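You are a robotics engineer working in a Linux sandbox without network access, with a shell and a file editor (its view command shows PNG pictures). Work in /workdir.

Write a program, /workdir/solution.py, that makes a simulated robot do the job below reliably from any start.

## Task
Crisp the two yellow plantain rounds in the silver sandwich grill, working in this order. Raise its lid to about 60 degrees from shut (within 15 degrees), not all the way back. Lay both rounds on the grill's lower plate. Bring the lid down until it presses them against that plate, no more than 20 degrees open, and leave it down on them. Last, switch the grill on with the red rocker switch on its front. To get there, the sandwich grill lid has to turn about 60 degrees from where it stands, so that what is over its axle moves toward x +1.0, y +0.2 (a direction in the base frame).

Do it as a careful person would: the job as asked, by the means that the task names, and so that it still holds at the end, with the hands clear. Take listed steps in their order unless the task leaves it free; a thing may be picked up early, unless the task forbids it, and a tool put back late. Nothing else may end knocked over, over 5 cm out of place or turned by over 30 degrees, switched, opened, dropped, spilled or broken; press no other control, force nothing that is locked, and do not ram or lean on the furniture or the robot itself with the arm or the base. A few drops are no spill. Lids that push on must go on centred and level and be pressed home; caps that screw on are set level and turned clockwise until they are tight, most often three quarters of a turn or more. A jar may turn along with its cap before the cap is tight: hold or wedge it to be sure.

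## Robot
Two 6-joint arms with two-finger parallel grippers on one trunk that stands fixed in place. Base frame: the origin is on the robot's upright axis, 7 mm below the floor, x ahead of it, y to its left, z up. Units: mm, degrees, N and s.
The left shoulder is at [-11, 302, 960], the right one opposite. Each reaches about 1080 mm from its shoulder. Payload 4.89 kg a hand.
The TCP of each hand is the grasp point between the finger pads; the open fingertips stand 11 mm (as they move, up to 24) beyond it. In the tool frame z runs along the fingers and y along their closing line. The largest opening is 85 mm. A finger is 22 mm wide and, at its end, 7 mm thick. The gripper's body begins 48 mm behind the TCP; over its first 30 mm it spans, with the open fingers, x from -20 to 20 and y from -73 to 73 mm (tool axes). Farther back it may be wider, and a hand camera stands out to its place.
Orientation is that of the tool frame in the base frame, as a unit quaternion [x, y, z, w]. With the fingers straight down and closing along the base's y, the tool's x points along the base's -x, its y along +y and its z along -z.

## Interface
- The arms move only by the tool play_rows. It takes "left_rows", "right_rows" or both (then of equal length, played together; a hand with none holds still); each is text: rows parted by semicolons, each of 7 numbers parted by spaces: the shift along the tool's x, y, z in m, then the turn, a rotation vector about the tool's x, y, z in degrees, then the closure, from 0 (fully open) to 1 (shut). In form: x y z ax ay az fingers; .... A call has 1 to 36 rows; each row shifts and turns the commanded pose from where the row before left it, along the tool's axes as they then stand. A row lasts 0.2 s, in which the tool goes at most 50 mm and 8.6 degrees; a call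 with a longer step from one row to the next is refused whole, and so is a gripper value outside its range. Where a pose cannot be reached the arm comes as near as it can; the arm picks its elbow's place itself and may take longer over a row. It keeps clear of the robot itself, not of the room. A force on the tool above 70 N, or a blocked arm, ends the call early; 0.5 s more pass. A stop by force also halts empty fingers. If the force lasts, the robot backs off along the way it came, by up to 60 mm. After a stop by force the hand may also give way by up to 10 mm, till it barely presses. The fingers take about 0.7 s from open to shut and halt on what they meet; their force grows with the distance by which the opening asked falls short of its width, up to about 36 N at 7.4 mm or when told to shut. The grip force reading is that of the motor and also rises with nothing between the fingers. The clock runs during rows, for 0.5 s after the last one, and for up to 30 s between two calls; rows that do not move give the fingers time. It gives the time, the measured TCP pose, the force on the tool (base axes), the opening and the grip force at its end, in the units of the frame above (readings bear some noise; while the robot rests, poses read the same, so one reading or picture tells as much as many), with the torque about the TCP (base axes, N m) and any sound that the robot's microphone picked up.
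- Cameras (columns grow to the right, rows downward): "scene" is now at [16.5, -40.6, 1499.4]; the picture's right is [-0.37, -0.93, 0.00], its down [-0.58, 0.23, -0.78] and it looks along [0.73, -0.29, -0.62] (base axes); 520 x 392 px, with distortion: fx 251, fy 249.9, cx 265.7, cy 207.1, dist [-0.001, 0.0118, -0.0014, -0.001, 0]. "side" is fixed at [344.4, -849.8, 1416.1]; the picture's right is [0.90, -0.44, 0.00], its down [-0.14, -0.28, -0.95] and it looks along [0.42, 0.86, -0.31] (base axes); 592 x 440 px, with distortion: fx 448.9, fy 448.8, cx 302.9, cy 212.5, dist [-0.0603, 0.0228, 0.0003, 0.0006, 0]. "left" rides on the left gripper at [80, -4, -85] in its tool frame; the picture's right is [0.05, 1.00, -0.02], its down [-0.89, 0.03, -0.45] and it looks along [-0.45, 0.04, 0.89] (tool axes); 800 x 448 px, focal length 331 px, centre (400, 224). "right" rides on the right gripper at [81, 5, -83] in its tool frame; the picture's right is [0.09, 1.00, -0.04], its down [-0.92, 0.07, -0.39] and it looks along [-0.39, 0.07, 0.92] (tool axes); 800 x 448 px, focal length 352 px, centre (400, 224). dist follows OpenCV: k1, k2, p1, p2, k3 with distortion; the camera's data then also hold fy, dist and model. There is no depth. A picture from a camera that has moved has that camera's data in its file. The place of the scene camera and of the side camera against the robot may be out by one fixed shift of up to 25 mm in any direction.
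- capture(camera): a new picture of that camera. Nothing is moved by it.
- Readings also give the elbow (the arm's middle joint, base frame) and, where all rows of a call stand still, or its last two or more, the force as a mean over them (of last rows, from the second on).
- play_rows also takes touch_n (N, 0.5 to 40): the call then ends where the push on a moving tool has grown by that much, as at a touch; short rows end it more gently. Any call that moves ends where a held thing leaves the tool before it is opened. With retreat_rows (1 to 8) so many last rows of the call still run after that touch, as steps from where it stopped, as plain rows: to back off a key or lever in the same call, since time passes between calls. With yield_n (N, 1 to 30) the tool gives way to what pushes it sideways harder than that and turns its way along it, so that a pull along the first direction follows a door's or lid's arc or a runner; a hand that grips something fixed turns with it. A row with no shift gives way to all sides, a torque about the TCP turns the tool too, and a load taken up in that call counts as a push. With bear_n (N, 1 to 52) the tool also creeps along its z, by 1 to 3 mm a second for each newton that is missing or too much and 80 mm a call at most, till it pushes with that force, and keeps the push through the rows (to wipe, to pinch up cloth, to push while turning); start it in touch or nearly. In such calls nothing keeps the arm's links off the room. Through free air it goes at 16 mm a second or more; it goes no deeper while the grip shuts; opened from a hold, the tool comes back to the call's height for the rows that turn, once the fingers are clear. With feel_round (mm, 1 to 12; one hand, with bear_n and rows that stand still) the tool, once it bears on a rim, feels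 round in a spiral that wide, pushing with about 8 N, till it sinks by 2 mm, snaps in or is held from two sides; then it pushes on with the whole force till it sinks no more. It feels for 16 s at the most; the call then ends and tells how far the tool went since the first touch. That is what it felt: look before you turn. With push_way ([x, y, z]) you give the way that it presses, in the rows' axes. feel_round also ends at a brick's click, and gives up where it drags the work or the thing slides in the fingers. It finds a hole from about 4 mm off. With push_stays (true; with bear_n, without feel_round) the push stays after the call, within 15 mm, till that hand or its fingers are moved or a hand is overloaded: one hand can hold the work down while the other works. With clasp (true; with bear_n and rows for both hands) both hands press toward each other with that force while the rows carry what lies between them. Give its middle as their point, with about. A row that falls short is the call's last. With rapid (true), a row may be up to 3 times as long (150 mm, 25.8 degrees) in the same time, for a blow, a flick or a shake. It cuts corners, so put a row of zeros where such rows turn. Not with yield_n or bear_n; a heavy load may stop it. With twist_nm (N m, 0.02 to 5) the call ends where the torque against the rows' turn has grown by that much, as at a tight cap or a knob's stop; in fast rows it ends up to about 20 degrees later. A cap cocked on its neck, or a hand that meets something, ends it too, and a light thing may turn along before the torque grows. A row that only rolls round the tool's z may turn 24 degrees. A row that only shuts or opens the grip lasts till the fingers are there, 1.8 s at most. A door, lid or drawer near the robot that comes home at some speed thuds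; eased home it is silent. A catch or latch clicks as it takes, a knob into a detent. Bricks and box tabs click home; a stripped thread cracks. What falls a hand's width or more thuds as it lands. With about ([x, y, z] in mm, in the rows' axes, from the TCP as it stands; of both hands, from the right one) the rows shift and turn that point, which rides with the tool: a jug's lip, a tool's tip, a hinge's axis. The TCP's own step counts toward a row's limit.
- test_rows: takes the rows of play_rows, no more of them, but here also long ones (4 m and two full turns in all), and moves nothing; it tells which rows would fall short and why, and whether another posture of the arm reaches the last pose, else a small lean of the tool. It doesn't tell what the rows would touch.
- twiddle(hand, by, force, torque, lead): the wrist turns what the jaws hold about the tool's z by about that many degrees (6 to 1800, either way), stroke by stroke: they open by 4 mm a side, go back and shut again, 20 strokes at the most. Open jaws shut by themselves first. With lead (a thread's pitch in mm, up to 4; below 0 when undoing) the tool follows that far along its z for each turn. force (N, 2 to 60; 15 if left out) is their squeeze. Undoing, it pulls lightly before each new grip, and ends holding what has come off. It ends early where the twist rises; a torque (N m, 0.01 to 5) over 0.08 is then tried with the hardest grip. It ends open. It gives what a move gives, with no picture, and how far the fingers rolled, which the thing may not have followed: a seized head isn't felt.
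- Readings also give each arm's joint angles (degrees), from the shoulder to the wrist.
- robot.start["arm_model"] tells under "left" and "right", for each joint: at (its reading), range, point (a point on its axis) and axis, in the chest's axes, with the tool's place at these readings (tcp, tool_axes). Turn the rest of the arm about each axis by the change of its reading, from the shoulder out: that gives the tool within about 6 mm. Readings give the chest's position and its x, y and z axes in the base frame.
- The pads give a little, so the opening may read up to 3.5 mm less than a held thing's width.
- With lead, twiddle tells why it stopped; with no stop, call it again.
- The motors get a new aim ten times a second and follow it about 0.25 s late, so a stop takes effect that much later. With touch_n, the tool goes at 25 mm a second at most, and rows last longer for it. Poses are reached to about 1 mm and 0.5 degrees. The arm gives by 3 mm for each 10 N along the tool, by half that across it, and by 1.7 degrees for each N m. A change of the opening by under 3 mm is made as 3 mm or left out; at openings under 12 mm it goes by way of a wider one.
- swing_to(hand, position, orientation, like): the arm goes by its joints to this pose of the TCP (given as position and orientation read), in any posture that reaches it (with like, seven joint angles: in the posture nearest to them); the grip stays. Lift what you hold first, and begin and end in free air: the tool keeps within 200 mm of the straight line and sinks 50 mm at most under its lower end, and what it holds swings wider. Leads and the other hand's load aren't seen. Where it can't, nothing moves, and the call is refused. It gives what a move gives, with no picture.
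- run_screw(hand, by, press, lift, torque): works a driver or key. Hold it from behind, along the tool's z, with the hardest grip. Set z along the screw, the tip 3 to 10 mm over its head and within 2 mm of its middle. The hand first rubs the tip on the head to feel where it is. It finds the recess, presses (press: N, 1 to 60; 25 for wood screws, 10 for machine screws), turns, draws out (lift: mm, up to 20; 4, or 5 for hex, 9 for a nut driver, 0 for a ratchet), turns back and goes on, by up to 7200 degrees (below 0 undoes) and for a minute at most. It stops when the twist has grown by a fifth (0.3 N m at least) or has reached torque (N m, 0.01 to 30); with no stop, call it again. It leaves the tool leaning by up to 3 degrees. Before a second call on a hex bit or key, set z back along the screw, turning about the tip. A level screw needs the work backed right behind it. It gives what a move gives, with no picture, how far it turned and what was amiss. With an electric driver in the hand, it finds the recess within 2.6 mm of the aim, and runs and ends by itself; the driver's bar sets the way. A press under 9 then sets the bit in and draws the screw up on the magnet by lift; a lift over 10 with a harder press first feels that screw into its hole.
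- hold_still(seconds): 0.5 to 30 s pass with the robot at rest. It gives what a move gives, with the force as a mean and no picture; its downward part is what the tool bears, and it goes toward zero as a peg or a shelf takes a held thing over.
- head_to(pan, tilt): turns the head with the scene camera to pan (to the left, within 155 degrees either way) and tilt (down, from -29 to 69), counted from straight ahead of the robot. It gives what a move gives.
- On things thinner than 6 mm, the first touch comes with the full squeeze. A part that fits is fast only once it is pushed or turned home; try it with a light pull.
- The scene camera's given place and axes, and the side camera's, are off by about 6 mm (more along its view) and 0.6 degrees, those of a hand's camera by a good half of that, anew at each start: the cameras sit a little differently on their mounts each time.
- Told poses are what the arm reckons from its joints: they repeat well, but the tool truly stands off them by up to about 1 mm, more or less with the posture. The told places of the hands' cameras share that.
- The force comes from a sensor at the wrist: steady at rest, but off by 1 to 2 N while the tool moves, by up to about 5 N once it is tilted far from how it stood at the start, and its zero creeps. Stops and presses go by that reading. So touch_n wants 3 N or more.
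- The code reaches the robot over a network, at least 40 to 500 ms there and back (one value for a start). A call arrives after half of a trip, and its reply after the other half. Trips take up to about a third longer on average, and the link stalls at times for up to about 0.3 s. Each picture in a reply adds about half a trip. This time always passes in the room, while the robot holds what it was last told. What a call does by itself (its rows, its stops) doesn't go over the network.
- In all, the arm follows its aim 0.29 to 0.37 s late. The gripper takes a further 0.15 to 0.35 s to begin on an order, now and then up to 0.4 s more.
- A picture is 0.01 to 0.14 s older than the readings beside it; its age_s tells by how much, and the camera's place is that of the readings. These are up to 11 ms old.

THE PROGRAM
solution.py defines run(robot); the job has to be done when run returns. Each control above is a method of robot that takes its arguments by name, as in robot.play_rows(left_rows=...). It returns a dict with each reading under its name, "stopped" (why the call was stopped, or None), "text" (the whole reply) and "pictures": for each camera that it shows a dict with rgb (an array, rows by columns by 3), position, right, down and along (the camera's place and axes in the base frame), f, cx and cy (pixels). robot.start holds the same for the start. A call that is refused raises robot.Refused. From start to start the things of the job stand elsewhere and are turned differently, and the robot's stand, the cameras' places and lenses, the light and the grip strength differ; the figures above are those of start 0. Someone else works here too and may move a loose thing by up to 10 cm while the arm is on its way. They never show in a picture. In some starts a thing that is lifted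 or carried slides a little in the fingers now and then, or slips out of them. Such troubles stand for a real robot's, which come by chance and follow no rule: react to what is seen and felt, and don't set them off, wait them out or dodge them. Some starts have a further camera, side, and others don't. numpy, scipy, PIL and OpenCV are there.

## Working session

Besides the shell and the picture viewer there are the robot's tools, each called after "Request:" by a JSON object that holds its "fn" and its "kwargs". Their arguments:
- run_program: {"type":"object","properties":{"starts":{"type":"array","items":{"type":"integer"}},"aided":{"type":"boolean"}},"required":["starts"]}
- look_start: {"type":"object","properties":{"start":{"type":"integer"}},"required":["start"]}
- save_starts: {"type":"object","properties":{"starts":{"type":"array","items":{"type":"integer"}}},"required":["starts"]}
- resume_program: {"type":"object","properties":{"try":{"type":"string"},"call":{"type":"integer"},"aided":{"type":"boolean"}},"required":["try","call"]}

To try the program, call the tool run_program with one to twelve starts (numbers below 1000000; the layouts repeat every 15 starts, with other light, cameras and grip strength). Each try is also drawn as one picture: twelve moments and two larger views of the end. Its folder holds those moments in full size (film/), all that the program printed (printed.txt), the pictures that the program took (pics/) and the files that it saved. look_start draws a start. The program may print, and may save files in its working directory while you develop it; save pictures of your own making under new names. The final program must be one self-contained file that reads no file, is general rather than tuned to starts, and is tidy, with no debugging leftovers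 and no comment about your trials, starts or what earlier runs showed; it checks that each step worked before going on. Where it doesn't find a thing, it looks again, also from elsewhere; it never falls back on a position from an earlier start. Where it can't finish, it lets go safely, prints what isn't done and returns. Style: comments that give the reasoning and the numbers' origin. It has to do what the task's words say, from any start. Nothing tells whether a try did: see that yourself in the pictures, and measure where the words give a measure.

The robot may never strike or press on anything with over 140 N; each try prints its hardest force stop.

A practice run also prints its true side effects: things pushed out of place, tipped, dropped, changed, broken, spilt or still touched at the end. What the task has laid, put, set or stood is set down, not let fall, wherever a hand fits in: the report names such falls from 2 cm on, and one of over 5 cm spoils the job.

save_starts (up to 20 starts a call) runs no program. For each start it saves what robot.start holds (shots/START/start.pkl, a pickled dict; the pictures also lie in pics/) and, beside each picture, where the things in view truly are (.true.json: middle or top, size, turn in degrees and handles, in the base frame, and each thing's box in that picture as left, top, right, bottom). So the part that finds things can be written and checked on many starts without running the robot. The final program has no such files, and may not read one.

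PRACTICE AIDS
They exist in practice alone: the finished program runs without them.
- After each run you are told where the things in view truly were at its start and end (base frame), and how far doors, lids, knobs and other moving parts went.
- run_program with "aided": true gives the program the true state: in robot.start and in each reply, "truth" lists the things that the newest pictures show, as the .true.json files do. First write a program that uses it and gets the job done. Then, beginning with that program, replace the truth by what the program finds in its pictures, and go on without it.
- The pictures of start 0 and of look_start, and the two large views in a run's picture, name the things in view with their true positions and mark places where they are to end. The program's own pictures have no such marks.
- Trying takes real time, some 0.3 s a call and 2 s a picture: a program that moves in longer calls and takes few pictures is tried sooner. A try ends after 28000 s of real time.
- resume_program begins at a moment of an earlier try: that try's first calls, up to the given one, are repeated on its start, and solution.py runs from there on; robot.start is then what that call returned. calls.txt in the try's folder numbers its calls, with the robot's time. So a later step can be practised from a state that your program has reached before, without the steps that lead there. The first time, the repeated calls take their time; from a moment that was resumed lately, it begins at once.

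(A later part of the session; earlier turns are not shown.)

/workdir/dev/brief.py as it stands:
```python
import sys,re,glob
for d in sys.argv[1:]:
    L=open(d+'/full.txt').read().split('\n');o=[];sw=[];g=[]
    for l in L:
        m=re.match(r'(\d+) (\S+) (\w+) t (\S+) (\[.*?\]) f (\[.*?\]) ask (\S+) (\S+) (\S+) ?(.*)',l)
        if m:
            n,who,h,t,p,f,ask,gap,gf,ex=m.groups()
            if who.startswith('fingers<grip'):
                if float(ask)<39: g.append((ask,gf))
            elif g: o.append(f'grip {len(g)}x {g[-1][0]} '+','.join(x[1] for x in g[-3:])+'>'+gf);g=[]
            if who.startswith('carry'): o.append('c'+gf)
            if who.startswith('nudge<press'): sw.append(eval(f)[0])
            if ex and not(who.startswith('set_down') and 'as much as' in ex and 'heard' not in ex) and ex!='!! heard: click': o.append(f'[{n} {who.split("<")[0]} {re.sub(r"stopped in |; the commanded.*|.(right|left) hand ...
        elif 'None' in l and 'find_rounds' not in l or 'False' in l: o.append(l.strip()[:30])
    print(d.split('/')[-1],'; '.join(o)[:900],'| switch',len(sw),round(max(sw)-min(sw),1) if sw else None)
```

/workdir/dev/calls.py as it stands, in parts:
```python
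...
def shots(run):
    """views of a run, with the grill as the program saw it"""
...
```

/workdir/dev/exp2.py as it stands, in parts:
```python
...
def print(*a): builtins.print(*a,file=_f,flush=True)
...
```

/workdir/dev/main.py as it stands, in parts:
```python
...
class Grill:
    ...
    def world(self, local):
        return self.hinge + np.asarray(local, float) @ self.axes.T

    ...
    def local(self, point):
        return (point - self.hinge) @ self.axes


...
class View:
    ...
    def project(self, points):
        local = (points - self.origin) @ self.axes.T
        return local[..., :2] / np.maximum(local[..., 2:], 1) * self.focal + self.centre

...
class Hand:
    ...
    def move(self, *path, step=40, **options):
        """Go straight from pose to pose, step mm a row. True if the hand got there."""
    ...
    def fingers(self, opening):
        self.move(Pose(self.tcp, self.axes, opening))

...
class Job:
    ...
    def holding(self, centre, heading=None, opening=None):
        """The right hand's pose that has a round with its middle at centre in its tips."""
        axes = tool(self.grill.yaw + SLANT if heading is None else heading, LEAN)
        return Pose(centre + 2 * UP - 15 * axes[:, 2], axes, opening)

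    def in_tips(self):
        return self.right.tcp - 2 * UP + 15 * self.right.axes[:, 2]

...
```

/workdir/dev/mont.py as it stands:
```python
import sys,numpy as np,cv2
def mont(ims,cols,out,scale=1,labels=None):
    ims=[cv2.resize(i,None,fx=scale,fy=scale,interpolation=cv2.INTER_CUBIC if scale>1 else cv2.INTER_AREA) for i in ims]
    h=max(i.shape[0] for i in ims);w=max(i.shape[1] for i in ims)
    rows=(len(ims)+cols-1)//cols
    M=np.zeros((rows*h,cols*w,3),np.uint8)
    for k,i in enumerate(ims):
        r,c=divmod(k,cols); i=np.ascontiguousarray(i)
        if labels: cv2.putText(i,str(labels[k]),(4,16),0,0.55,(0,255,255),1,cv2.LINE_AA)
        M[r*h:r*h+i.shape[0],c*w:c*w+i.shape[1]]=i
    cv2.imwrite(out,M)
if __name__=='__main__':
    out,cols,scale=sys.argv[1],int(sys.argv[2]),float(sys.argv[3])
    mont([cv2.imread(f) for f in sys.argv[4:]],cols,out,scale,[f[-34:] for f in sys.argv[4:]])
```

Request:
{"fn": "run_program", "kwargs": {"starts": [106,111,122,133], "aided": true}}

```text
start 106: the program ran to its end; ended at 831 s after 557 calls; force stops 0; side effects: none; picture: runs/015_start106/film.png
truly, at the start (base frame, mm): sandwich grill lid middle [873.0, -200.0, 995.0], turned to -0.0 degrees (shut 0.0, open 100.0); fried plantain round middle [524.0, -381.0, 916.0], turned -39.0 degrees; fried plantain round middle [637.0, -306.0, 916.0], turned 127.0 degrees; sandwich grill switch middle [782.0, -293.0, 933.0], turned to -7.0 degrees (shut -7.0, open 7.0); front right burner grate middle [552.0, 181.0, 917.0], turned -90.0 degrees; front right burner cap middle [552.0, 181.0, 915.0], turned -90.0 degrees
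truly, at the end (base frame, mm): sandwich grill lid middle [873.0, -200.0, 995.0], turned to -0.0 degrees (shut 0.0, open 100.0); fried plantain round middle [606.0, -424.0, 916.0], turned 54.0 degrees; sandwich grill plate top [880.0, -199.0, 963.0], turned -85.0 degrees; fried plantain round middle [592.0, -285.0, 916.0], turned -12.0 degrees; sandwich grill switch middle [782.0, -293.0, 933.0], turned to -7.0 degrees (shut -7.0, open 7.0); coffee maker switch middle [853.0, -447.0, 955.0], turned to -7.0 degrees (shut -7.0, open 7.0); coffee maker middle [909.0, -524.0, 1026.0], turned -7.0 degrees; sandwich grill middle [871.0, -200.0, 946.0], turned -85.0 degrees; front right burner grate middle [552.0, 181.0, 917.0], turned -90.0 degrees; coffee maker lid middle [909.0, -521.0, 1155.0], turned to -0.0 degrees (shut 0.0, open 100.0); front right burner cap middle [552.0, 181.0, 915.0], turned -90.0 degrees; back right burner knob middle [401.0, 218.0, 829.0], turned to 0.0 degrees (shut 0.0, open 190.0); front right burner knob middle [402.0, 131.0, 829.0], turned to 0.0 degrees (shut 0.0, open 190.0); coffee maker cord middle [1044.0, -404.0, 963.0]
truly, parts that move: sandwich grill lid turns from 0 (shut) to 100 (open) degrees: -0 at the start, -0 to -0 on the way, -0 at the end; sandwich grill switch turns from -7 (shut) to 7 (open) degrees: -7 at the start, -7 to -7 on the way, -7 at the end; back right burner knob turns from 0 (shut) to 190 (open) degrees: 0 at the start, 0 to 0 on the way, 0 at the end; front right burner knob turns from 0 (shut) to 190 (open) degrees: 0 at the start, 0 to 0 on the way, 0 at the end; coffee maker switch turns from -7 (shut) to 7 (open) degrees: -7 at the start, -7 to -7 on the way, -7 at the end; coffee maker lid turns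 from 0 (shut) to 100 (open) degrees: -0 at the start, -0 to -0 on the way, -0 at the end; microwave door turns from 0 (shut) to 100 (open) degrees: 0 at the start, 0 to 0 on the way, 0 at the end
ok NOPICK ok ok ok ok ok ok ok ok ok ok ok ok ok ok ok ok ok ok ok ok ok ok

start 111: the program ran to its end; ended at 814 s after 549 calls; force stops 0; side effects: none; picture: runs/015_start111/film.png
truly, at the start (base frame, mm): sandwich grill lid middle [882.0, -72.0, 1001.0], turned to -0.0 degrees (shut 0.0, open 100.0); fried plantain round middle [618.0, -372.0, 923.0], turned -1.0 degrees; fried plantain round middle [556.0, -230.0, 923.0], turned 93.0 degrees; sandwich grill switch middle [798.0, -171.0, 940.0], turned to -7.0 degrees (shut -7.0, open 7.0)
truly, at the end (base frame, mm): sandwich grill lid middle [882.0, -72.0, 1001.0], turned to -0.0 degrees (shut 0.0, open 100.0); fried plantain round middle [631.0, -315.0, 923.0], turned 72.0 degrees; sandwich grill plate top [889.0, -71.0, 970.0], turned -81.0 degrees; fried plantain round middle [609.0, -177.0, 923.0], turned -73.0 degrees; sandwich grill switch middle [798.0, -171.0, 940.0], turned to -7.0 degrees (shut -7.0, open 7.0); coffee maker switch middle [879.0, -320.0, 962.0], turned to -7.0 degrees (shut -7.0, open 7.0); coffee maker middle [941.0, -392.0, 1033.0], turned -3.0 degrees; front right burner grate middle [543.0, 280.0, 923.0], turned -85.0 degrees; sandwich grill middle [881.0, -72.0, 952.0], turned -81.0 degrees; front right burner cap middle [543.0, 280.0, 922.0], turned -85.0 degrees; coffee maker lid middle [941.0, -390.0, 1162.0], turned to -0.0 degrees (shut 0.0, open 100.0); front right burner knob middle [389.0, 226.0, 836.0], turned to 0.0 degrees (shut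 0.0, open 190.0); back right burner knob middle [382.0, 312.0, 836.0], turned to 0.0 degrees (shut 0.0, open 190.0); coffee maker cord middle [1067.0, -264.0, 970.0]
truly, parts that move: sandwich grill lid turns from 0 (shut) to 100 (open) degrees: -0 at the start, -0 to -0 on the way, -0 at the end; sandwich grill switch turns from -7 (shut) to 7 (open) degrees: -7 at the start, -7 to -7 on the way, -7 at the end; front right burner knob turns from 0 (shut) to 190 (open) degrees: 0 at the start, 0 to 0 on the way, 0 at the end; back right burner knob turns from 0 (shut) to 190 (open) degrees: 0 at the start, 0 to 0 on the way, 0 at the end; coffee maker switch turns from -7 (shut) to 7 (open) degrees: -7 at the start, -7 to -7 on the way, -7 at the end; coffee maker lid turns from 0 (shut) to 100 (open) degrees: -0 at the start, -0 to -0 on the way, -0 at the end; microwave door turns from 0 (shut) to 100 (open) degrees: 0 at the start, 0 to 0 on the way, 0 at the end
ok ok ok ok ok ok ok ok ok ok ok ok LOST ok ok ok ok ok ok ok ok ok ok ok

start 122: the program ran to its end; ended at 906 s after 569 calls; force stops 0; side effects: none; picture: runs/015_start122/film.png
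truly, at the start (base frame, mm): sandwich grill lid middle [832.0, -137.0, 1002.0], turned to -0.0 degrees (shut 0.0, open 100.0); fried plantain round middle [473.0, -221.0, 923.0], turned 32.0 degrees; fried plantain round middle [494.0, -380.0, 923.0], turned 156.0 degrees; sandwich grill switch middle [743.0, -232.0, 940.0], turned to -7.0 degrees (shut -7.0, open 7.0); front right burner grate middle [503.0, 226.0, 924.0], turned -89.0 degrees; front right burner cap middle [503.0, 226.0, 922.0], turned -89.0 degrees
truly, at the end (base frame, mm): sandwich grill lid middle [832.0, -137.0, 1002.0], turned to -0.0 degrees (shut 0.0, open 100.0); fried plantain round middle [554.0, -229.0, 923.0], turned -138.0 degrees; sandwich grill plate top [839.0, -136.0, 970.0], turned -84.0 degrees; fried plantain round middle [570.0, -367.0, 923.0], turned -87.0 degrees; sandwich grill switch middle [743.0, -232.0, 940.0], turned to -7.0 degrees (shut -7.0, open 7.0); coffee maker switch middle [817.0, -384.0, 962.0], turned to -7.0 degrees (shut -7.0, open 7.0); coffee maker middle [875.0, -460.0, 1033.0], turned -6.0 degrees; front right burner grate middle [503.0, 226.0, 924.0], turned -89.0 degrees; front right burner cap middle [503.0, 226.0, 922.0], turned -89.0 degrees; sandwich grill middle [831.0, -137.0, 953.0], turned -84.0 degrees; coffee maker lid middle [875.0, -457.0, 1162.0], turned to -0.0 degrees (shut 0.0, open 100.0); front right burner knob middle [354.0, 184.0, 836.0], turned to 0.0 degrees (shut 0.0, open 190.0); back right burner knob middle [351.0, 271.0, 836.0], turned to 0.0 degrees (shut 0.0, open 190.0); coffee maker cord middle [1007.0, -338.0, 970.0]
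truly, parts that move: sandwich grill lid turns from 0 (shut) to 100 (open) degrees: -0 at the start, -0 to -0 on the way, -0 at the end; sandwich grill switch turns from -7 (shut) to 7 (open) degrees: -7 at the start, -7 to -7 on the way, -7 at the end; front right burner knob turns from 0 (shut) to 190 (open) degrees: 0 at the start, 0 to 0 on the way, 0 at the end; back right burner knob turns from 0 (shut) to 190 (open) degrees: 0 at the start, 0 to 0 on the way, 0 at the end; coffee maker switch turns from -7 (shut) to 7 (open) degrees: -7 at the start, -7 to -7 on the way, -7 at the end; coffee maker lid turns from 0 (shut) to 100 (open) degrees: -0 at the start, -0 to -0 on the way, -0 at the end
ok ok ok ok ok ok ok ok ok ok ok ok ok ok ok ok ok ok ok ok ok ok ok ok

start 133: the program ran to its end; ended at 931 s after 505 calls; force stops 0; side effects: none; picture: runs/015_start133/film.png
truly, at the start (base frame, mm): sandwich grill lid middle [803.0, -148.0, 998.0], turned to -0.0 degrees (shut 0.0, open 100.0); fried plantain round middle [613.0, -312.0, 919.0], turned -92.0 degrees; fried plantain round middle [523.0, -297.0, 919.0], turned 116.0 degrees; sandwich grill switch middle [718.0, -247.0, 936.0], turned to -7.0 degrees (shut -7.0, open 7.0)
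truly, at the end (base frame, mm): sandwich grill lid middle [803.0, -148.0, 998.0], turned to -0.0 degrees (shut 0.0, open 100.0); fried plantain round middle [551.0, -388.0, 919.0], turned -6.0 degrees; sandwich grill plate top [810.0, -147.0, 966.0], turned -82.0 degrees; fried plantain round middle [530.0, -250.0, 919.0], turned 50.0 degrees; sandwich grill switch middle [718.0, -247.0, 936.0], turned to -7.0 degrees (shut -7.0, open 7.0); coffee maker switch middle [798.0, -397.0, 958.0], turned to -7.0 degrees (shut -7.0, open 7.0); coffee maker middle [858.0, -470.0, 1029.0], turned -4.0 degrees; front right burner grate middle [466.0, 201.0, 920.0], turned -84.0 degrees; front right burner cap middle [466.0, 201.0, 918.0], turned -84.0 degrees; coffee maker lid middle [858.0, -467.0, 1158.0], turned to -0.0 degrees (shut 0.0, open 100.0); sandwich grill middle [801.0, -149.0, 949.0], turned -82.0 degrees; front right burner knob middle [313.0, 154.0, 832.0], turned to 0.0 degrees (shut 0.0, open 190.0); back right burner knob middle [307.0, 241.0, 832.0], turned to 0.0 degrees (shut 0.0, open 190.0); coffee maker cord middle [986.0, -343.0, 966.0]; back right burner grate middle [701.0, 229.0, 920.0], turned -88.0 degrees; back right burner cap middle [701.0, 228.0, 918.0], turned -88.0 degrees
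truly, parts that move: sandwich grill lid turns from 0 (shut) to 100 (open) degrees: -0 at the start, -0 to -0 on the way, -0 at the end; sandwich grill switch turns from -7 (shut) to 7 (open) degrees: -7 at the start, -7 to -7 on the way, -7 at the end; front right burner knob turns from 0 (shut) to 190 (open) degrees: 0 at the start, 0 to 0 on the way, 0 at the end; back right burner knob turns from 0 (shut) to 190 (open) degrees: 0 at the start, 0 to 0 on the way, 0 at the end; coffee maker switch turns from -7 (shut) to 7 (open) degrees: -7 at the start, -7 to -7 on the way, -7 at the end; coffee maker lid turns from 0 (shut) to 100 (open) degrees: -0 at the start, -0 to -0 on the way, -0 at the end
ok ok ok ok ok ok ok ok ok ok ok ok ok ok ok ok ok ok ok ok ok ok ok ok
```

```bash
cd /workdir; sed -i 's/\[:900\]/[:int(__import__("os").environ.get("W",900))]/' dev/brief.py; W=3000 python3 dev/brief.py runs/015_* | sed -E 's/grip [0-9]+x //g; s/; c/>/g'
```

```text
015_start106 34.8 0.1,0.5,0.5>0.1; 35.2 0.0,0.4,0.8>0.7; 34.7 0.1,0.6,0.4>0.8; 35.5 0.5,0.2,1.2>1.0; 34.8 0.0,0.1,1.5>0.9; 35.5 0.3,0.8,0.8>1.2; 34.7 0.0,0.7,1.1>0.8; 34.9 0.0,0.6,0.8>0.9; 34.4 0.1,0.6,0.7>1.2; 35.2 0.3,0.1,1.3>1.6; 34.8 0.1,0.0,1.1>1.0; 34.9 0.0,0.0,1.0>0.1; 35.0 0.1,0.7,0.9>0.8; 34.9 0.3,0.6,0.7>1.2; 34.9 0.0,0.6,0.5>1.3; 35.2 0.5,0.2,0.8>0.2; 34.7 0.0,0.7,1.3>1.0; 34.6 0.1,0.0,1.2>1.3; 34.2 0.0,0.0,1.1>0.7; 34.8 0.5,0.2,0.6>0.0; 34.5 0.1,0.8,0.7>0.3; 35.1 0.0,0.1,1.4>0.9; 35.2 0.0,0.7,0.7>0.0 | switch 0 None
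015_start111 34.7 0.2,0.7,1.2>0.9; 35.1 0.0,0.1,1.1>1.8; 34.7 0.2,0.7,1.2>1.2; 35.1 0.1,0.1,1.0>1.4; 35.3 0.1,0.0,0.9>0.4; 35.1 0.1,0.7,0.4>0.4; 35.1 0.3,0.6,0.9>1.1; 35.1 0.1,0.8,0.5>0.6; 34.9 0.0,0.2,0.9>1.2; 34.5 0.1,0.1,1.2>0.7; 35.7 0.0,0.0,1.0>0.7; 34.5 0.1,0.8,0.6>0.2; 36.0 0.1,0.5,0.4>0.0; = find_held_round None (0.1s); 34.9 0.0,0.6,1.0>0.9; 35.7 0.0,0.2,0.9>0.8; 35.2 0.4,0.3,1.2>1.2; 35.7 0.2,0.7,1.4>1.1; 35.0 0.0,0.1,0.9>0.9; 36.0 0.1,0.1,1.0>0.5; 34.3 0.0,0.0,0.5>0.8; 34.8 0.0,0.1,1.0>1.3; 35.1 0.1,0.5,1.1>0.7; 34.4 0.1,0.4,0.6>0.5; 35.2 0.0,0.0,1.1>1.0 | switch 0 None
015_start122 35.2 0.0,0.8,0.9>0.4; 35.2 0.1,0.4,1.1>0.8; 34.9 0.2,0.7,0.8>0.8; 35.8 0.1,0.0,1.0>0.5; 34.5 0.0,0.7,0.9>0.2; 35.2 0.1,0.0,0.9>0.4; 34.2 0.0,0.6,1.4>0.8; 34.9 0.4,0.0,1.5>1.4; 34.5 0.2,0.4,1.1>1.5; 35.5 0.0,0.4,0.9>0.2; 34.5 0.0,0.6,0.8>1.1; 35.8 0.0,0.5,0.4>1.0; 34.6 0.5,0.1,1.1>1.4; 35.4 0.0,0.4,0.7>0.0; 34.8 0.1,0.6,0.9>0.5; 34.3 0.3,0.7,0.6>0.0; 35.2 0.0,0.0,1.6>1.0; 35.1 0.0,0.7,0.5>0.6; 34.9 0.3,0.1,1.3>1.5; 35.5 0.1,0.1,1.0>1.3; 35.1 0.5,0.1,1.1>1.0; 35.3 0.2,0.1,1.5>1.1; 35.8 0.0,0.1,1.2>0.3; 34.9 0.1,0.1,1.4>1.3 | switch 0 None
015_start133 34.7 0.0,0.1,1.1>1.5; 34.9 0.1,0.1,1.0>1.1; 35.9 0.5,0.6>0.2; 34.6 0.3,0.1,0.8>1.2; 35.7 0.0,0.0,0.9>1.4; 34.6 0.2,0.8,0.9>0.9; 36.0 0.8,0.5>0.2; 34.8 0.1,0.1,0.9>1.1; 35.5 0.1,0.5,2.0>1.2; 35.0 0.0,0.1,0.6>1.5; 35.5 0.1,0.4,0.6>1.0; 34.7 0.1,0.4,0.6>0.3; 35.2 0.2,0.1,0.9>1.0; 35.6 0.0,0.1,0.9>0.9; 34.8 0.1,0.1,0.9>0.6; 34.9 0.1,0.0,1.0>1.1; 35.4 0.2,0.2,1.5>1.0; 35.3 0.1,0.7,0.7>0.1; 35.3 0.4,0.4,1.1>0.9; 34.0 0.2,0.7,0.9>0.7; 35.7 0.1,0.5,0.6>0.4; 34.3 0.1,0.1,1.2>1.0; 35.7 0.1,0.3,1.2>1.2; 35.0 0.0,0.1,1.4>0.7 | switch 0 None
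```

```bash
cd /workdir/dev && grep -n -B6 -m1 "search_counter<_run\|search_counter<<module> right" ../runs/015_start106/full.txt >/dev/null; sed -n '34,46p' ../runs/015_start106/full.txt | cut -c1-150; cat > drop.py <<'E'


_carry = Job.carry
def _dropping(self, x, y):
    if not hasattr(self, 'rng'): self.rng = np.random.default_rng(int(self.grill.hinge[0] * 100)); self.n = 0
    self.n += 1
    if self.n in (1, 3) and self.grill.local(self.in_tips())[2] < 0:
        z = self.grill.local(self.in_tips())[2]; u = self.rng.uniform(0, 0.7)
        p = np.array((-265, y - 50, 14)) * (1 - u) + u * np.array((x, y, 14))
        self.right.move(*(self.holding(self.grill.world(q)) for q in ((-300, y - 50, z), (-265, y - 50, 14), p)), step=25)
        o = self.right.opening; self.right.fingers(42); self.right.fingers(o); print('dropped at', np.round(p))
    return _carry(self, x, y)
Job.carry = _dropping
E
cat main.py drop.py tail_dev.py > ../solution.py
```

```text
26 <module><_run_code right t 35.4 [587.9, -288.1, 967.0] f [1.2, -0.9, 1.3] ask 34.8 35.6 0.3 
27 see_held<<module> capture right
      = find_held_round R[ 593.4 -283.   948.8] 0.987 0.501 (0.1s)
28 set_down<<module> right t 42.0 [587.8, -288.7, 933.3] f [1.6, -1.0, 1.9] ask 34.8 35.6 0.7 
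29 fingers<set_down right t 43.3 [587.8, -288.7, 933.2] f [1.7, -0.7, 1.7] ask 55.0 55.6 0.0 
30 nudge<<module> right t 44.3 [587.6, -288.7, 982.7] f [1.4, -0.8, 0.9] ask 55.0 55.6 0.1 
31 pick<<module> right t 46.2 [516.0, -382.2, 1041.3] f [2.1, -0.7, 1.8] ask 65.0 65.6 0.0 
32 pick<<module> capture right
      = find_rounds [R[ 523.8 -380.6  916.4] 1.002 0.205, R[ 593.6 -283.3  916.4] 0.99 0.214] (0.1s)
33 pick<<module> right t 47.5 [516.1, -380.8, 976.1] f [2.1, -1.1, 1.8] ask 65.0 65.6 0.0 
34 pick<<module> capture right
      = find_rounds [R[ 550.2 -431.4  916.4] 1.0 0.227, R[ 594.  -282.6  916.4] 0.986 0.673] (0.1s)
35 nudge<<module> right t 48.8 [515.9, -380.9, 1026.1] f [1.9, -1.0, 1.3] ask 65.0 65.6 0.1 
```

Request:
{"fn": "run_program", "kwargs": {"starts": [140,141,142,143,144], "aided": true}}

```text
start 140: the program ran to its end; ended at 237 s after 136 calls; force stops 0; side effects: none; picture: runs/016_start140/film.png
truly, at the start (base frame, mm): sandwich grill lid middle [820.0, -78.0, 1005.0], turned to -0.0 degrees (shut 0.0, open 100.0); fried plantain round middle [677.0, -245.0, 926.0], turned -63.0 degrees; fried plantain round middle [552.0, 24.0, 926.0], turned 24.0 degrees; sandwich grill switch middle [740.0, -181.0, 943.0], turned to -7.0 degrees (shut -7.0, open 7.0); hood light switch middle [644.0, 193.0, 1620.0], turned to -7.0 degrees (shut -7.0, open 7.0); hood fan switch middle [636.0, 262.0, 1620.0], turned to -7.0 degrees (shut -7.0, open 7.0); front right burner grate middle [468.0, 261.0, 927.0], turned -83.0 degrees; front right burner cap middle [468.0, 261.0, 925.0], turned -83.0 degrees
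truly, at the end (base frame, mm): sandwich grill lid middle [822.0, -78.0, 1016.0], turned to 5.6 degrees (shut 0.0, open 100.0); fried plantain round middle [818.0, -115.0, 986.0], turned -40.0 degrees; sandwich grill plate top [827.0, -77.0, 973.0], turned -79.0 degrees; fried plantain round middle [805.0, -51.0, 986.0], turned 17.0 degrees; sandwich grill switch middle [740.0, -181.0, 943.0], turned to 7.0 degrees (shut -7.0, open 7.0); front right burner grate middle [468.0, 261.0, 927.0], turned -83.0 degrees; front right burner cap middle [468.0, 261.0, 925.0], turned -83.0 degrees; front right burner knob middle [317.0, 201.0, 839.0], turned to 0.0 degrees (shut 0.0, open 190.0); back right burner knob middle [306.0, 287.0, 839.0], turned to 0.0 degrees (shut 0.0, open 190.0); hood fan switch middle [636.0, 262.0, 1620.0], turned to -7.0 degrees (shut -7.0, open 7.0); hood light switch middle [644.0, 193.0, 1620.0], turned to -7.0 degrees (shut -7.0, open 7.0); back right burner grate middle [703.0, 280.0, 927.0], turned -82.0 degrees
truly, parts that move: sandwich grill lid turns from 0 (shut) to 100 (open) degrees: -0 at the start, -0 to 60.3 on the way, 5.6 at the end; sandwich grill switch turns from -7 (shut) to 7 (open) degrees: -7 at the start, -7 to 7 on the way, 7 at the end; hood light switch turns from -7 (shut) to 7 (open) degrees: -7 at the start, -7 to -7 on the way, -7 at the end; hood fan switch turns from -7 (shut) to 7 (open) degrees: -7 at the start, -7 to -7 on the way, -7 at the end; front right burner knob turns from 0 (shut) to 190 (open) degrees: 0 at the start, 0 to 0 on the way, 0 at the end; back right burner knob turns from 0 (shut) to 190 (open) degrees: 0 at the start, 0 to 0 on the way, 0 at the end; coffee maker switch turns from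 -7 (shut) to 7 (open) degrees: -7 at the start, -7 to -7 on the way, -7 at the end; coffee maker lid turns from 0 (shut) to 100 (open) degrees: -0 at the start, -0 to -0 on the way, -0 at the end
dropped at [-179.   11.   14.]
dropped at [-180.  -55.   14.]
Done: the lid lies on both rounds at 5 degrees, the lamp is lit.

start 141: the program ran to its end; ended at 247 s after 153 calls; force stops 0; side effects: round was dropped, not set down; fried plantain round was let fall 5 cm into its place; picture: runs/016_start141/film.png
truly, at the start (base frame, mm): sandwich grill lid middle [882.0, -72.0, 1001.0], turned to -0.0 degrees (shut 0.0, open 100.0); fried plantain round middle [618.0, -372.0, 923.0], turned -1.0 degrees; fried plantain round middle [556.0, -230.0, 923.0], turned 93.0 degrees; sandwich grill switch middle [798.0, -171.0, 940.0], turned to -7.0 degrees (shut -7.0, open 7.0)
truly, at the end (base frame, mm): sandwich grill lid middle [884.0, -71.0, 1011.0], turned to 5.0 degrees (shut 0.0, open 100.0); fried plantain round middle [866.0, -43.0, 982.0], turned 37.0 degrees; fried plantain round middle [755.0, -103.0, 930.0], turned 109.0 degrees; sandwich grill switch middle [798.0, -171.0, 940.0], turned to -7.0 degrees (shut -7.0, open 7.0); front right burner grate middle [543.0, 280.0, 923.0], turned -85.0 degrees; front right burner cap middle [543.0, 280.0, 922.0], turned -85.0 degrees; front right burner knob middle [389.0, 226.0, 836.0], turned to 0.0 degrees (shut 0.0, open 190.0); back right burner knob middle [382.0, 312.0, 836.0], turned to 0.0 degrees (shut 0.0, open 190.0)
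truly, parts that move: sandwich grill lid turns from 0 (shut) to 100 (open) degrees: -0 at the start, -0 to 60.5 on the way, 5 at the end; sandwich grill switch turns from -7 (shut) to 7 (open) degrees: -7 at the start, -7 to -7 on the way, -7 at the end; front right burner knob turns from 0 (shut) to 190 (open) degrees: 0 at the start, 0 to 0 on the way, 0 at the end; back right burner knob turns from 0 (shut) to 190 (open) degrees: 0 at the start, 0 to 0 on the way, 0 at the end; coffee maker switch turns from -7 (shut) to 7 (open) degrees: -7 at the start, -7 to -7 on the way, -7 at the end; coffee maker lid turns from 0 (shut) to 100 (open) degrees: -0 at the start, -0 to -0 on the way, -0 at the end; microwave door turns from 0 (shut) to 100 (open) degrees: 0 at the start, 0 to 0 on the way, 0 at the end
dropped at [-243.  -12.   14.]
Stopped: the rounds did not both get to their places on the plate. Not done: lay the rounds on the plate, bring the lid down on them, switch on.

start 142: the program ran to its end; ended at 239 s after 155 calls; force stops 0; side effects: round was dropped, not set down; picture: runs/016_start142/film.png
truly, at the start (base frame, mm): sandwich grill lid middle [860.0, -157.0, 1006.0], turned to -0.0 degrees (shut 0.0, open 100.0); fried plantain round middle [489.0, -271.0, 928.0], turned 170.0 degrees; fried plantain round middle [595.0, -1.0, 928.0], turned -28.0 degrees; sandwich grill switch middle [766.0, -247.0, 945.0], turned to -7.0 degrees (shut -7.0, open 7.0)
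truly, at the end (base frame, mm): sandwich grill lid middle [862.0, -157.0, 1017.0], turned to 5.2 degrees (shut 0.0, open 100.0); fried plantain round middle [849.0, -126.0, 988.0], turned -168.0 degrees; sandwich grill plate top [867.0, -156.0, 975.0], turned -87.0 degrees; fried plantain round middle [741.0, -159.0, 933.0], turned 109.0 degrees; sandwich grill switch middle [766.0, -247.0, 945.0], turned to -7.0 degrees (shut -7.0, open 7.0); front right burner grate middle [559.0, 228.0, 928.0], turned -91.0 degrees; front right burner cap middle [559.0, 228.0, 927.0], turned -91.0 degrees; front right burner knob middle [401.0, 190.0, 841.0], turned to 0.0 degrees (shut 0.0, open 190.0); back right burner knob middle [402.0, 277.0, 841.0], turned to 0.0 degrees (shut 0.0, open 190.0)
truly, parts that move: sandwich grill lid turns from 0 (shut) to 100 (open) degrees: -0 at the start, -0 to 60 on the way, 5.2 at the end; sandwich grill switch turns from -7 (shut) to 7 (open) degrees: -7 at the start, -7 to -7 on the way, -7 at the end; front right burner knob turns from 0 (shut) to 190 (open) degrees: 0 at the start, 0 to 0 on the way, 0 at the end; back right burner knob turns from 0 (shut) to 190 (open) degrees: 0 at the start, 0 to 0 on the way, 0 at the end; coffee maker switch turns from -7 (shut) to 7 (open) degrees: -7 at the start, -7 to -7 on the way, -7 at the end; coffee maker lid turns from 0 (shut) to 100 (open) degrees: -0 at the start, -0 to -0 on the way, -0 at the end
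dropped at [-224.   -5.   14.]
dropped at [-200.  -62.   14.]
Stopped: the rounds did not both get to their places on the plate. Not done: lay the rounds on the plate, bring the lid down on them, switch on.

start 143: the program ran to its end; ended at 274 s after 142 calls; force stops 0; side effects: none; picture: runs/016_start143/film.png
truly, at the start (base frame, mm): sandwich grill lid middle [851.0, -112.0, 1007.0], turned to -0.0 degrees (shut 0.0, open 100.0); fried plantain round middle [635.0, -559.0, 928.0], turned 13.0 degrees; fried plantain round middle [587.0, -368.0, 928.0], turned 145.0 degrees; sandwich grill switch middle [768.0, -213.0, 945.0], turned to -7.0 degrees (shut -7.0, open 7.0)
truly, at the end (base frame, mm): sandwich grill lid middle [853.0, -112.0, 1018.0], turned to 5.6 degrees (shut 0.0, open 100.0); fried plantain round middle [846.0, -150.0, 988.0], turned -29.0 degrees; sandwich grill plate top [858.0, -111.0, 975.0], turned -80.0 degrees; fried plantain round middle [835.0, -86.0, 988.0], turned 161.0 degrees; sandwich grill switch middle [768.0, -213.0, 945.0], turned to 7.0 degrees (shut -7.0, open 7.0); front right burner grate middle [505.0, 231.0, 929.0], turned -82.0 degrees; front right burner cap middle [505.0, 231.0, 927.0], turned -82.0 degrees; front right burner knob middle [354.0, 177.0, 841.0], turned to 0.0 degrees (shut 0.0, open 190.0); back right burner knob middle [345.0, 264.0, 841.0], turned to 0.0 degrees (shut 0.0, open 190.0)
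truly, parts that move: sandwich grill lid turns from 0 (shut) to 100 (open) degrees: -0 at the start, -0 to 60.1 on the way, 5.6 at the end; sandwich grill switch turns from -7 (shut) to 7 (open) degrees: -7 at the start, -7 to 7 on the way, 7 at the end; front right burner knob turns from 0 (shut) to 190 (open) degrees: 0 at the start, 0 to 0 on the way, 0 at the end; back right burner knob turns from 0 (shut) to 190 (open) degrees: 0 at the start, 0 to 0 on the way, 0 at the end; coffee maker switch turns from -7 (shut) to 7 (open) degrees: -7 at the start, -7 to -7 on the way, -7 at the end; coffee maker lid turns from 0 (shut) to 100 (open) degrees: -0 at the start, -0 to -0 on the way, -0 at the end; microwave door turns from 0 (shut) to 100 (open) degrees: 0 at the start, 0 to 0 on the way, 0 at the end; right hot plate knob turns from 0 (shut) to 180 (open) degrees: 0 at the start, 0 to 0 on the way, 0 at the end
dropped at [-208.    1.   14.]
dropped at [-214.  -67.   14.]
Done: the lid lies on both rounds at 5 degrees, the lamp is lit.

start 144: the program ran to its end; ended at 245 s after 160 calls; force stops 0; side effects: none; picture: runs/016_start144/film.png
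truly, at the start (base frame, mm): sandwich grill lid middle [835.0, -139.0, 999.0], turned to -0.0 degrees (shut 0.0, open 100.0); fried plantain round middle [507.0, -275.0, 920.0], turned 115.0 degrees; fried plantain round middle [576.0, -265.0, 920.0], turned -81.0 degrees; sandwich grill switch middle [741.0, -229.0, 938.0], turned to -7.0 degrees (shut -7.0, open 7.0); front right burner grate middle [530.0, 252.0, 921.0], turned -93.0 degrees; front right burner cap middle [530.0, 252.0, 919.0], turned -93.0 degrees
truly, at the end (base frame, mm): sandwich grill lid middle [837.0, -139.0, 1010.0], turned to 5.6 degrees (shut 0.0, open 100.0); fried plantain round middle [827.0, -175.0, 980.0], turned -94.0 degrees; sandwich grill plate top [842.0, -139.0, 967.0], turned -87.0 degrees; fried plantain round middle [823.0, -111.0, 980.0], turned -60.0 degrees; sandwich grill switch middle [741.0, -229.0, 937.0], turned to 7.0 degrees (shut -7.0, open 7.0); front right burner grate middle [530.0, 252.0, 921.0], turned -93.0 degrees; front right burner cap middle [530.0, 252.0, 919.0], turned -93.0 degrees; front right burner knob middle [376.0, 208.0, 833.0], turned to 0.0 degrees (shut 0.0, open 190.0); back right burner knob middle [378.0, 295.0, 833.0], turned to 0.0 degrees (shut 0.0, open 190.0)
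truly, parts that move: sandwich grill lid turns from 0 (shut) to 100 (open) degrees: -0 at the start, -0 to 60.5 on the way, 5.6 at the end; sandwich grill switch turns from -7 (shut) to 7 (open) degrees: -7 at the start, -7 to 7 on the way, 7 at the end; front right burner knob turns from 0 (shut) to 190 (open) degrees: 0 at the start, 0 to 0 on the way, 0 at the end; back right burner knob turns from 0 (shut) to 190 (open) degrees: 0 at the start, 0 to 0 on the way, 0 at the end; coffee maker switch turns from -7 (shut) to 7 (open) degrees: -7 at the start, -7 to -7 on the way, -7 at the end; coffee maker lid turns from 0 (shut) to 100 (open) degrees: -0 at the start, -0 to -0 on the way, -0 at the end
dropped at [-247.  -13.   14.]
dropped at [-232.  -73.   14.]
Done: the lid lies on both rounds at 6 degrees, the lamp is lit.
```

```bash
cd /workdir/dev && cat > trace.py <<'E'
import sys,calls,numpy as np
for run in sys.argv[1:]:
    S=calls.shots(run);last=None;print(run)
    for i,d in S.items():
        if d['grill'] is None or not d['rounds']: continue
        cur=sorted((t['size'][0],tuple(np.round(d['grill'].local(np.array(t['centre']))).astype(int).tolist()),t['tilt']) for t in d['rounds'])
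        new=[c for c in cur if not last or c not in last];last=(last or [])+new
        if new and not d['who'].startswith('see_held<pick'): print(' ',i,d['who'][:14],*[f'{c[1]} t{c[2]}' for c in new])
E
python3 trace.py ../runs/016_start14[1234]; python3 - <<'E'
import calls,cv2,numpy as np
from mont import mont
ims=[];lab=[]
for s in (141,142):
    S=calls.shots(f'../runs/016_start{s}')
    I=[i for i in S if S[i]['who'].startswith('search')][-3:]
    for i in I:
        d=S[i];v=d['view'];t=min(d['rounds'],key=lambda t:t['centre'][2]) if d['rounds'] else None
        x,y=v.project(d['grill'].world((-230,0,-50))).astype(int);x=np.clip(x,70,730);y=np.clip(y,50,398)
        ims.append(cv2.resize(np.ascontiguousarray(v.rgb[y-50:y+50,x-70:x+70,::-1]),None,fx=2.6,fy=2.6,interpolation=cv2.INTER_CUBIC));lab.append(f'{s}/{i}')
mont(ims,3,'/workdir/pics/m.png',1,lab)
E
```

```text
../runs/016_start141
  6 front_view<clo (-424, -253, -64) t0 (-462, -103, -64) t0
  37 see_held<carry (-246, -10, -57) t55
  60 see_held<carry (-126, 32, 14) t1
  65 look_at_plate< (-126, 32, -4) t0
../runs/016_start142
  6 front_view<clo (-492, -94, -62) t0 (-371, 169, -62) t0
  37 see_held<carry (-232, -5, -10) t0
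  58 see_held<carry (-124, 31, 13) t0
  63 look_at_plate< (-124, 31, -2) t0
  86 see_held<carry (-234, 5, -57) t88
  89 look_at_plate< (-234, 4, -57) t88
../runs/016_start143
  6 front_view<clo (-405, -402, -63) t0 (-419, -206, -63) t0
  35 see_held<carry (-366, 47, -63) t0
  60 see_held<carry (-126, 29, 14) t0
  65 look_at_plate< (-126, 29, -3) t0
  86 see_held<carry (-467, -45, -63) t0
  117 see_held<carry (-126, -36, 16) t1
  122 look_at_plate< (-126, -36, -3) t0
  130 front_view<clo (-126, -36, -3) t1 (-126, 29, -3) t1
../runs/016_start144
  6 front_view<clo (-451, -118, -64) t0 (-382, -112, -64) t0
  49 see_held<carry (-265, 62, -64) t0
  76 see_held<carry (-127, 28, 12) t0
  81 look_at_plate< (-127, 28, -4) t0
  135 see_held<carry (-126, -36, 11) t180
  140 look_at_plate< (-126, -36, -4) t180
  158 front_view<clo (-126, -36, -4) t179
```

View /workdir/pics/m.png

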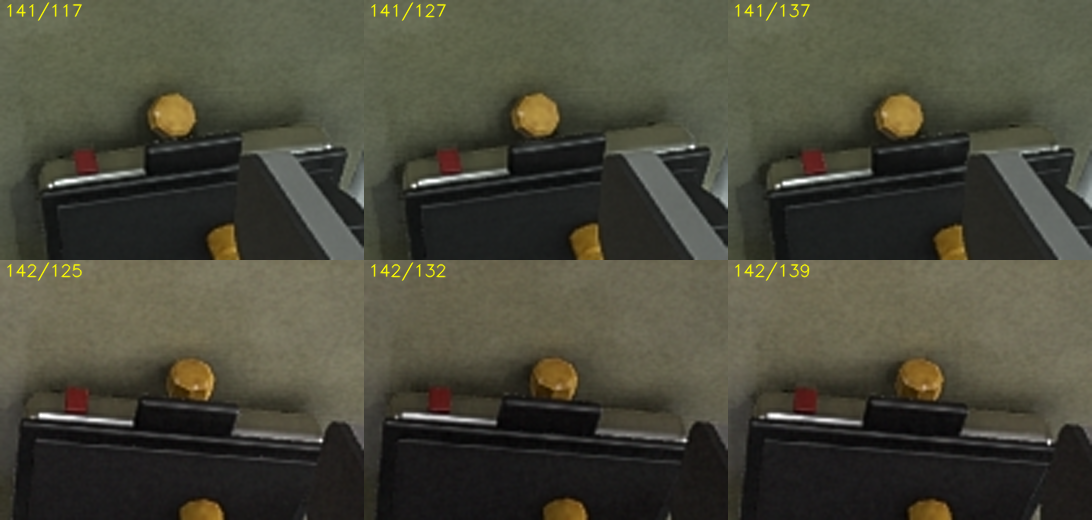

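```bash
cd /workdir/dev && cat main.py tail_dev.py > ../solution.py
```

```text
(no output)
```

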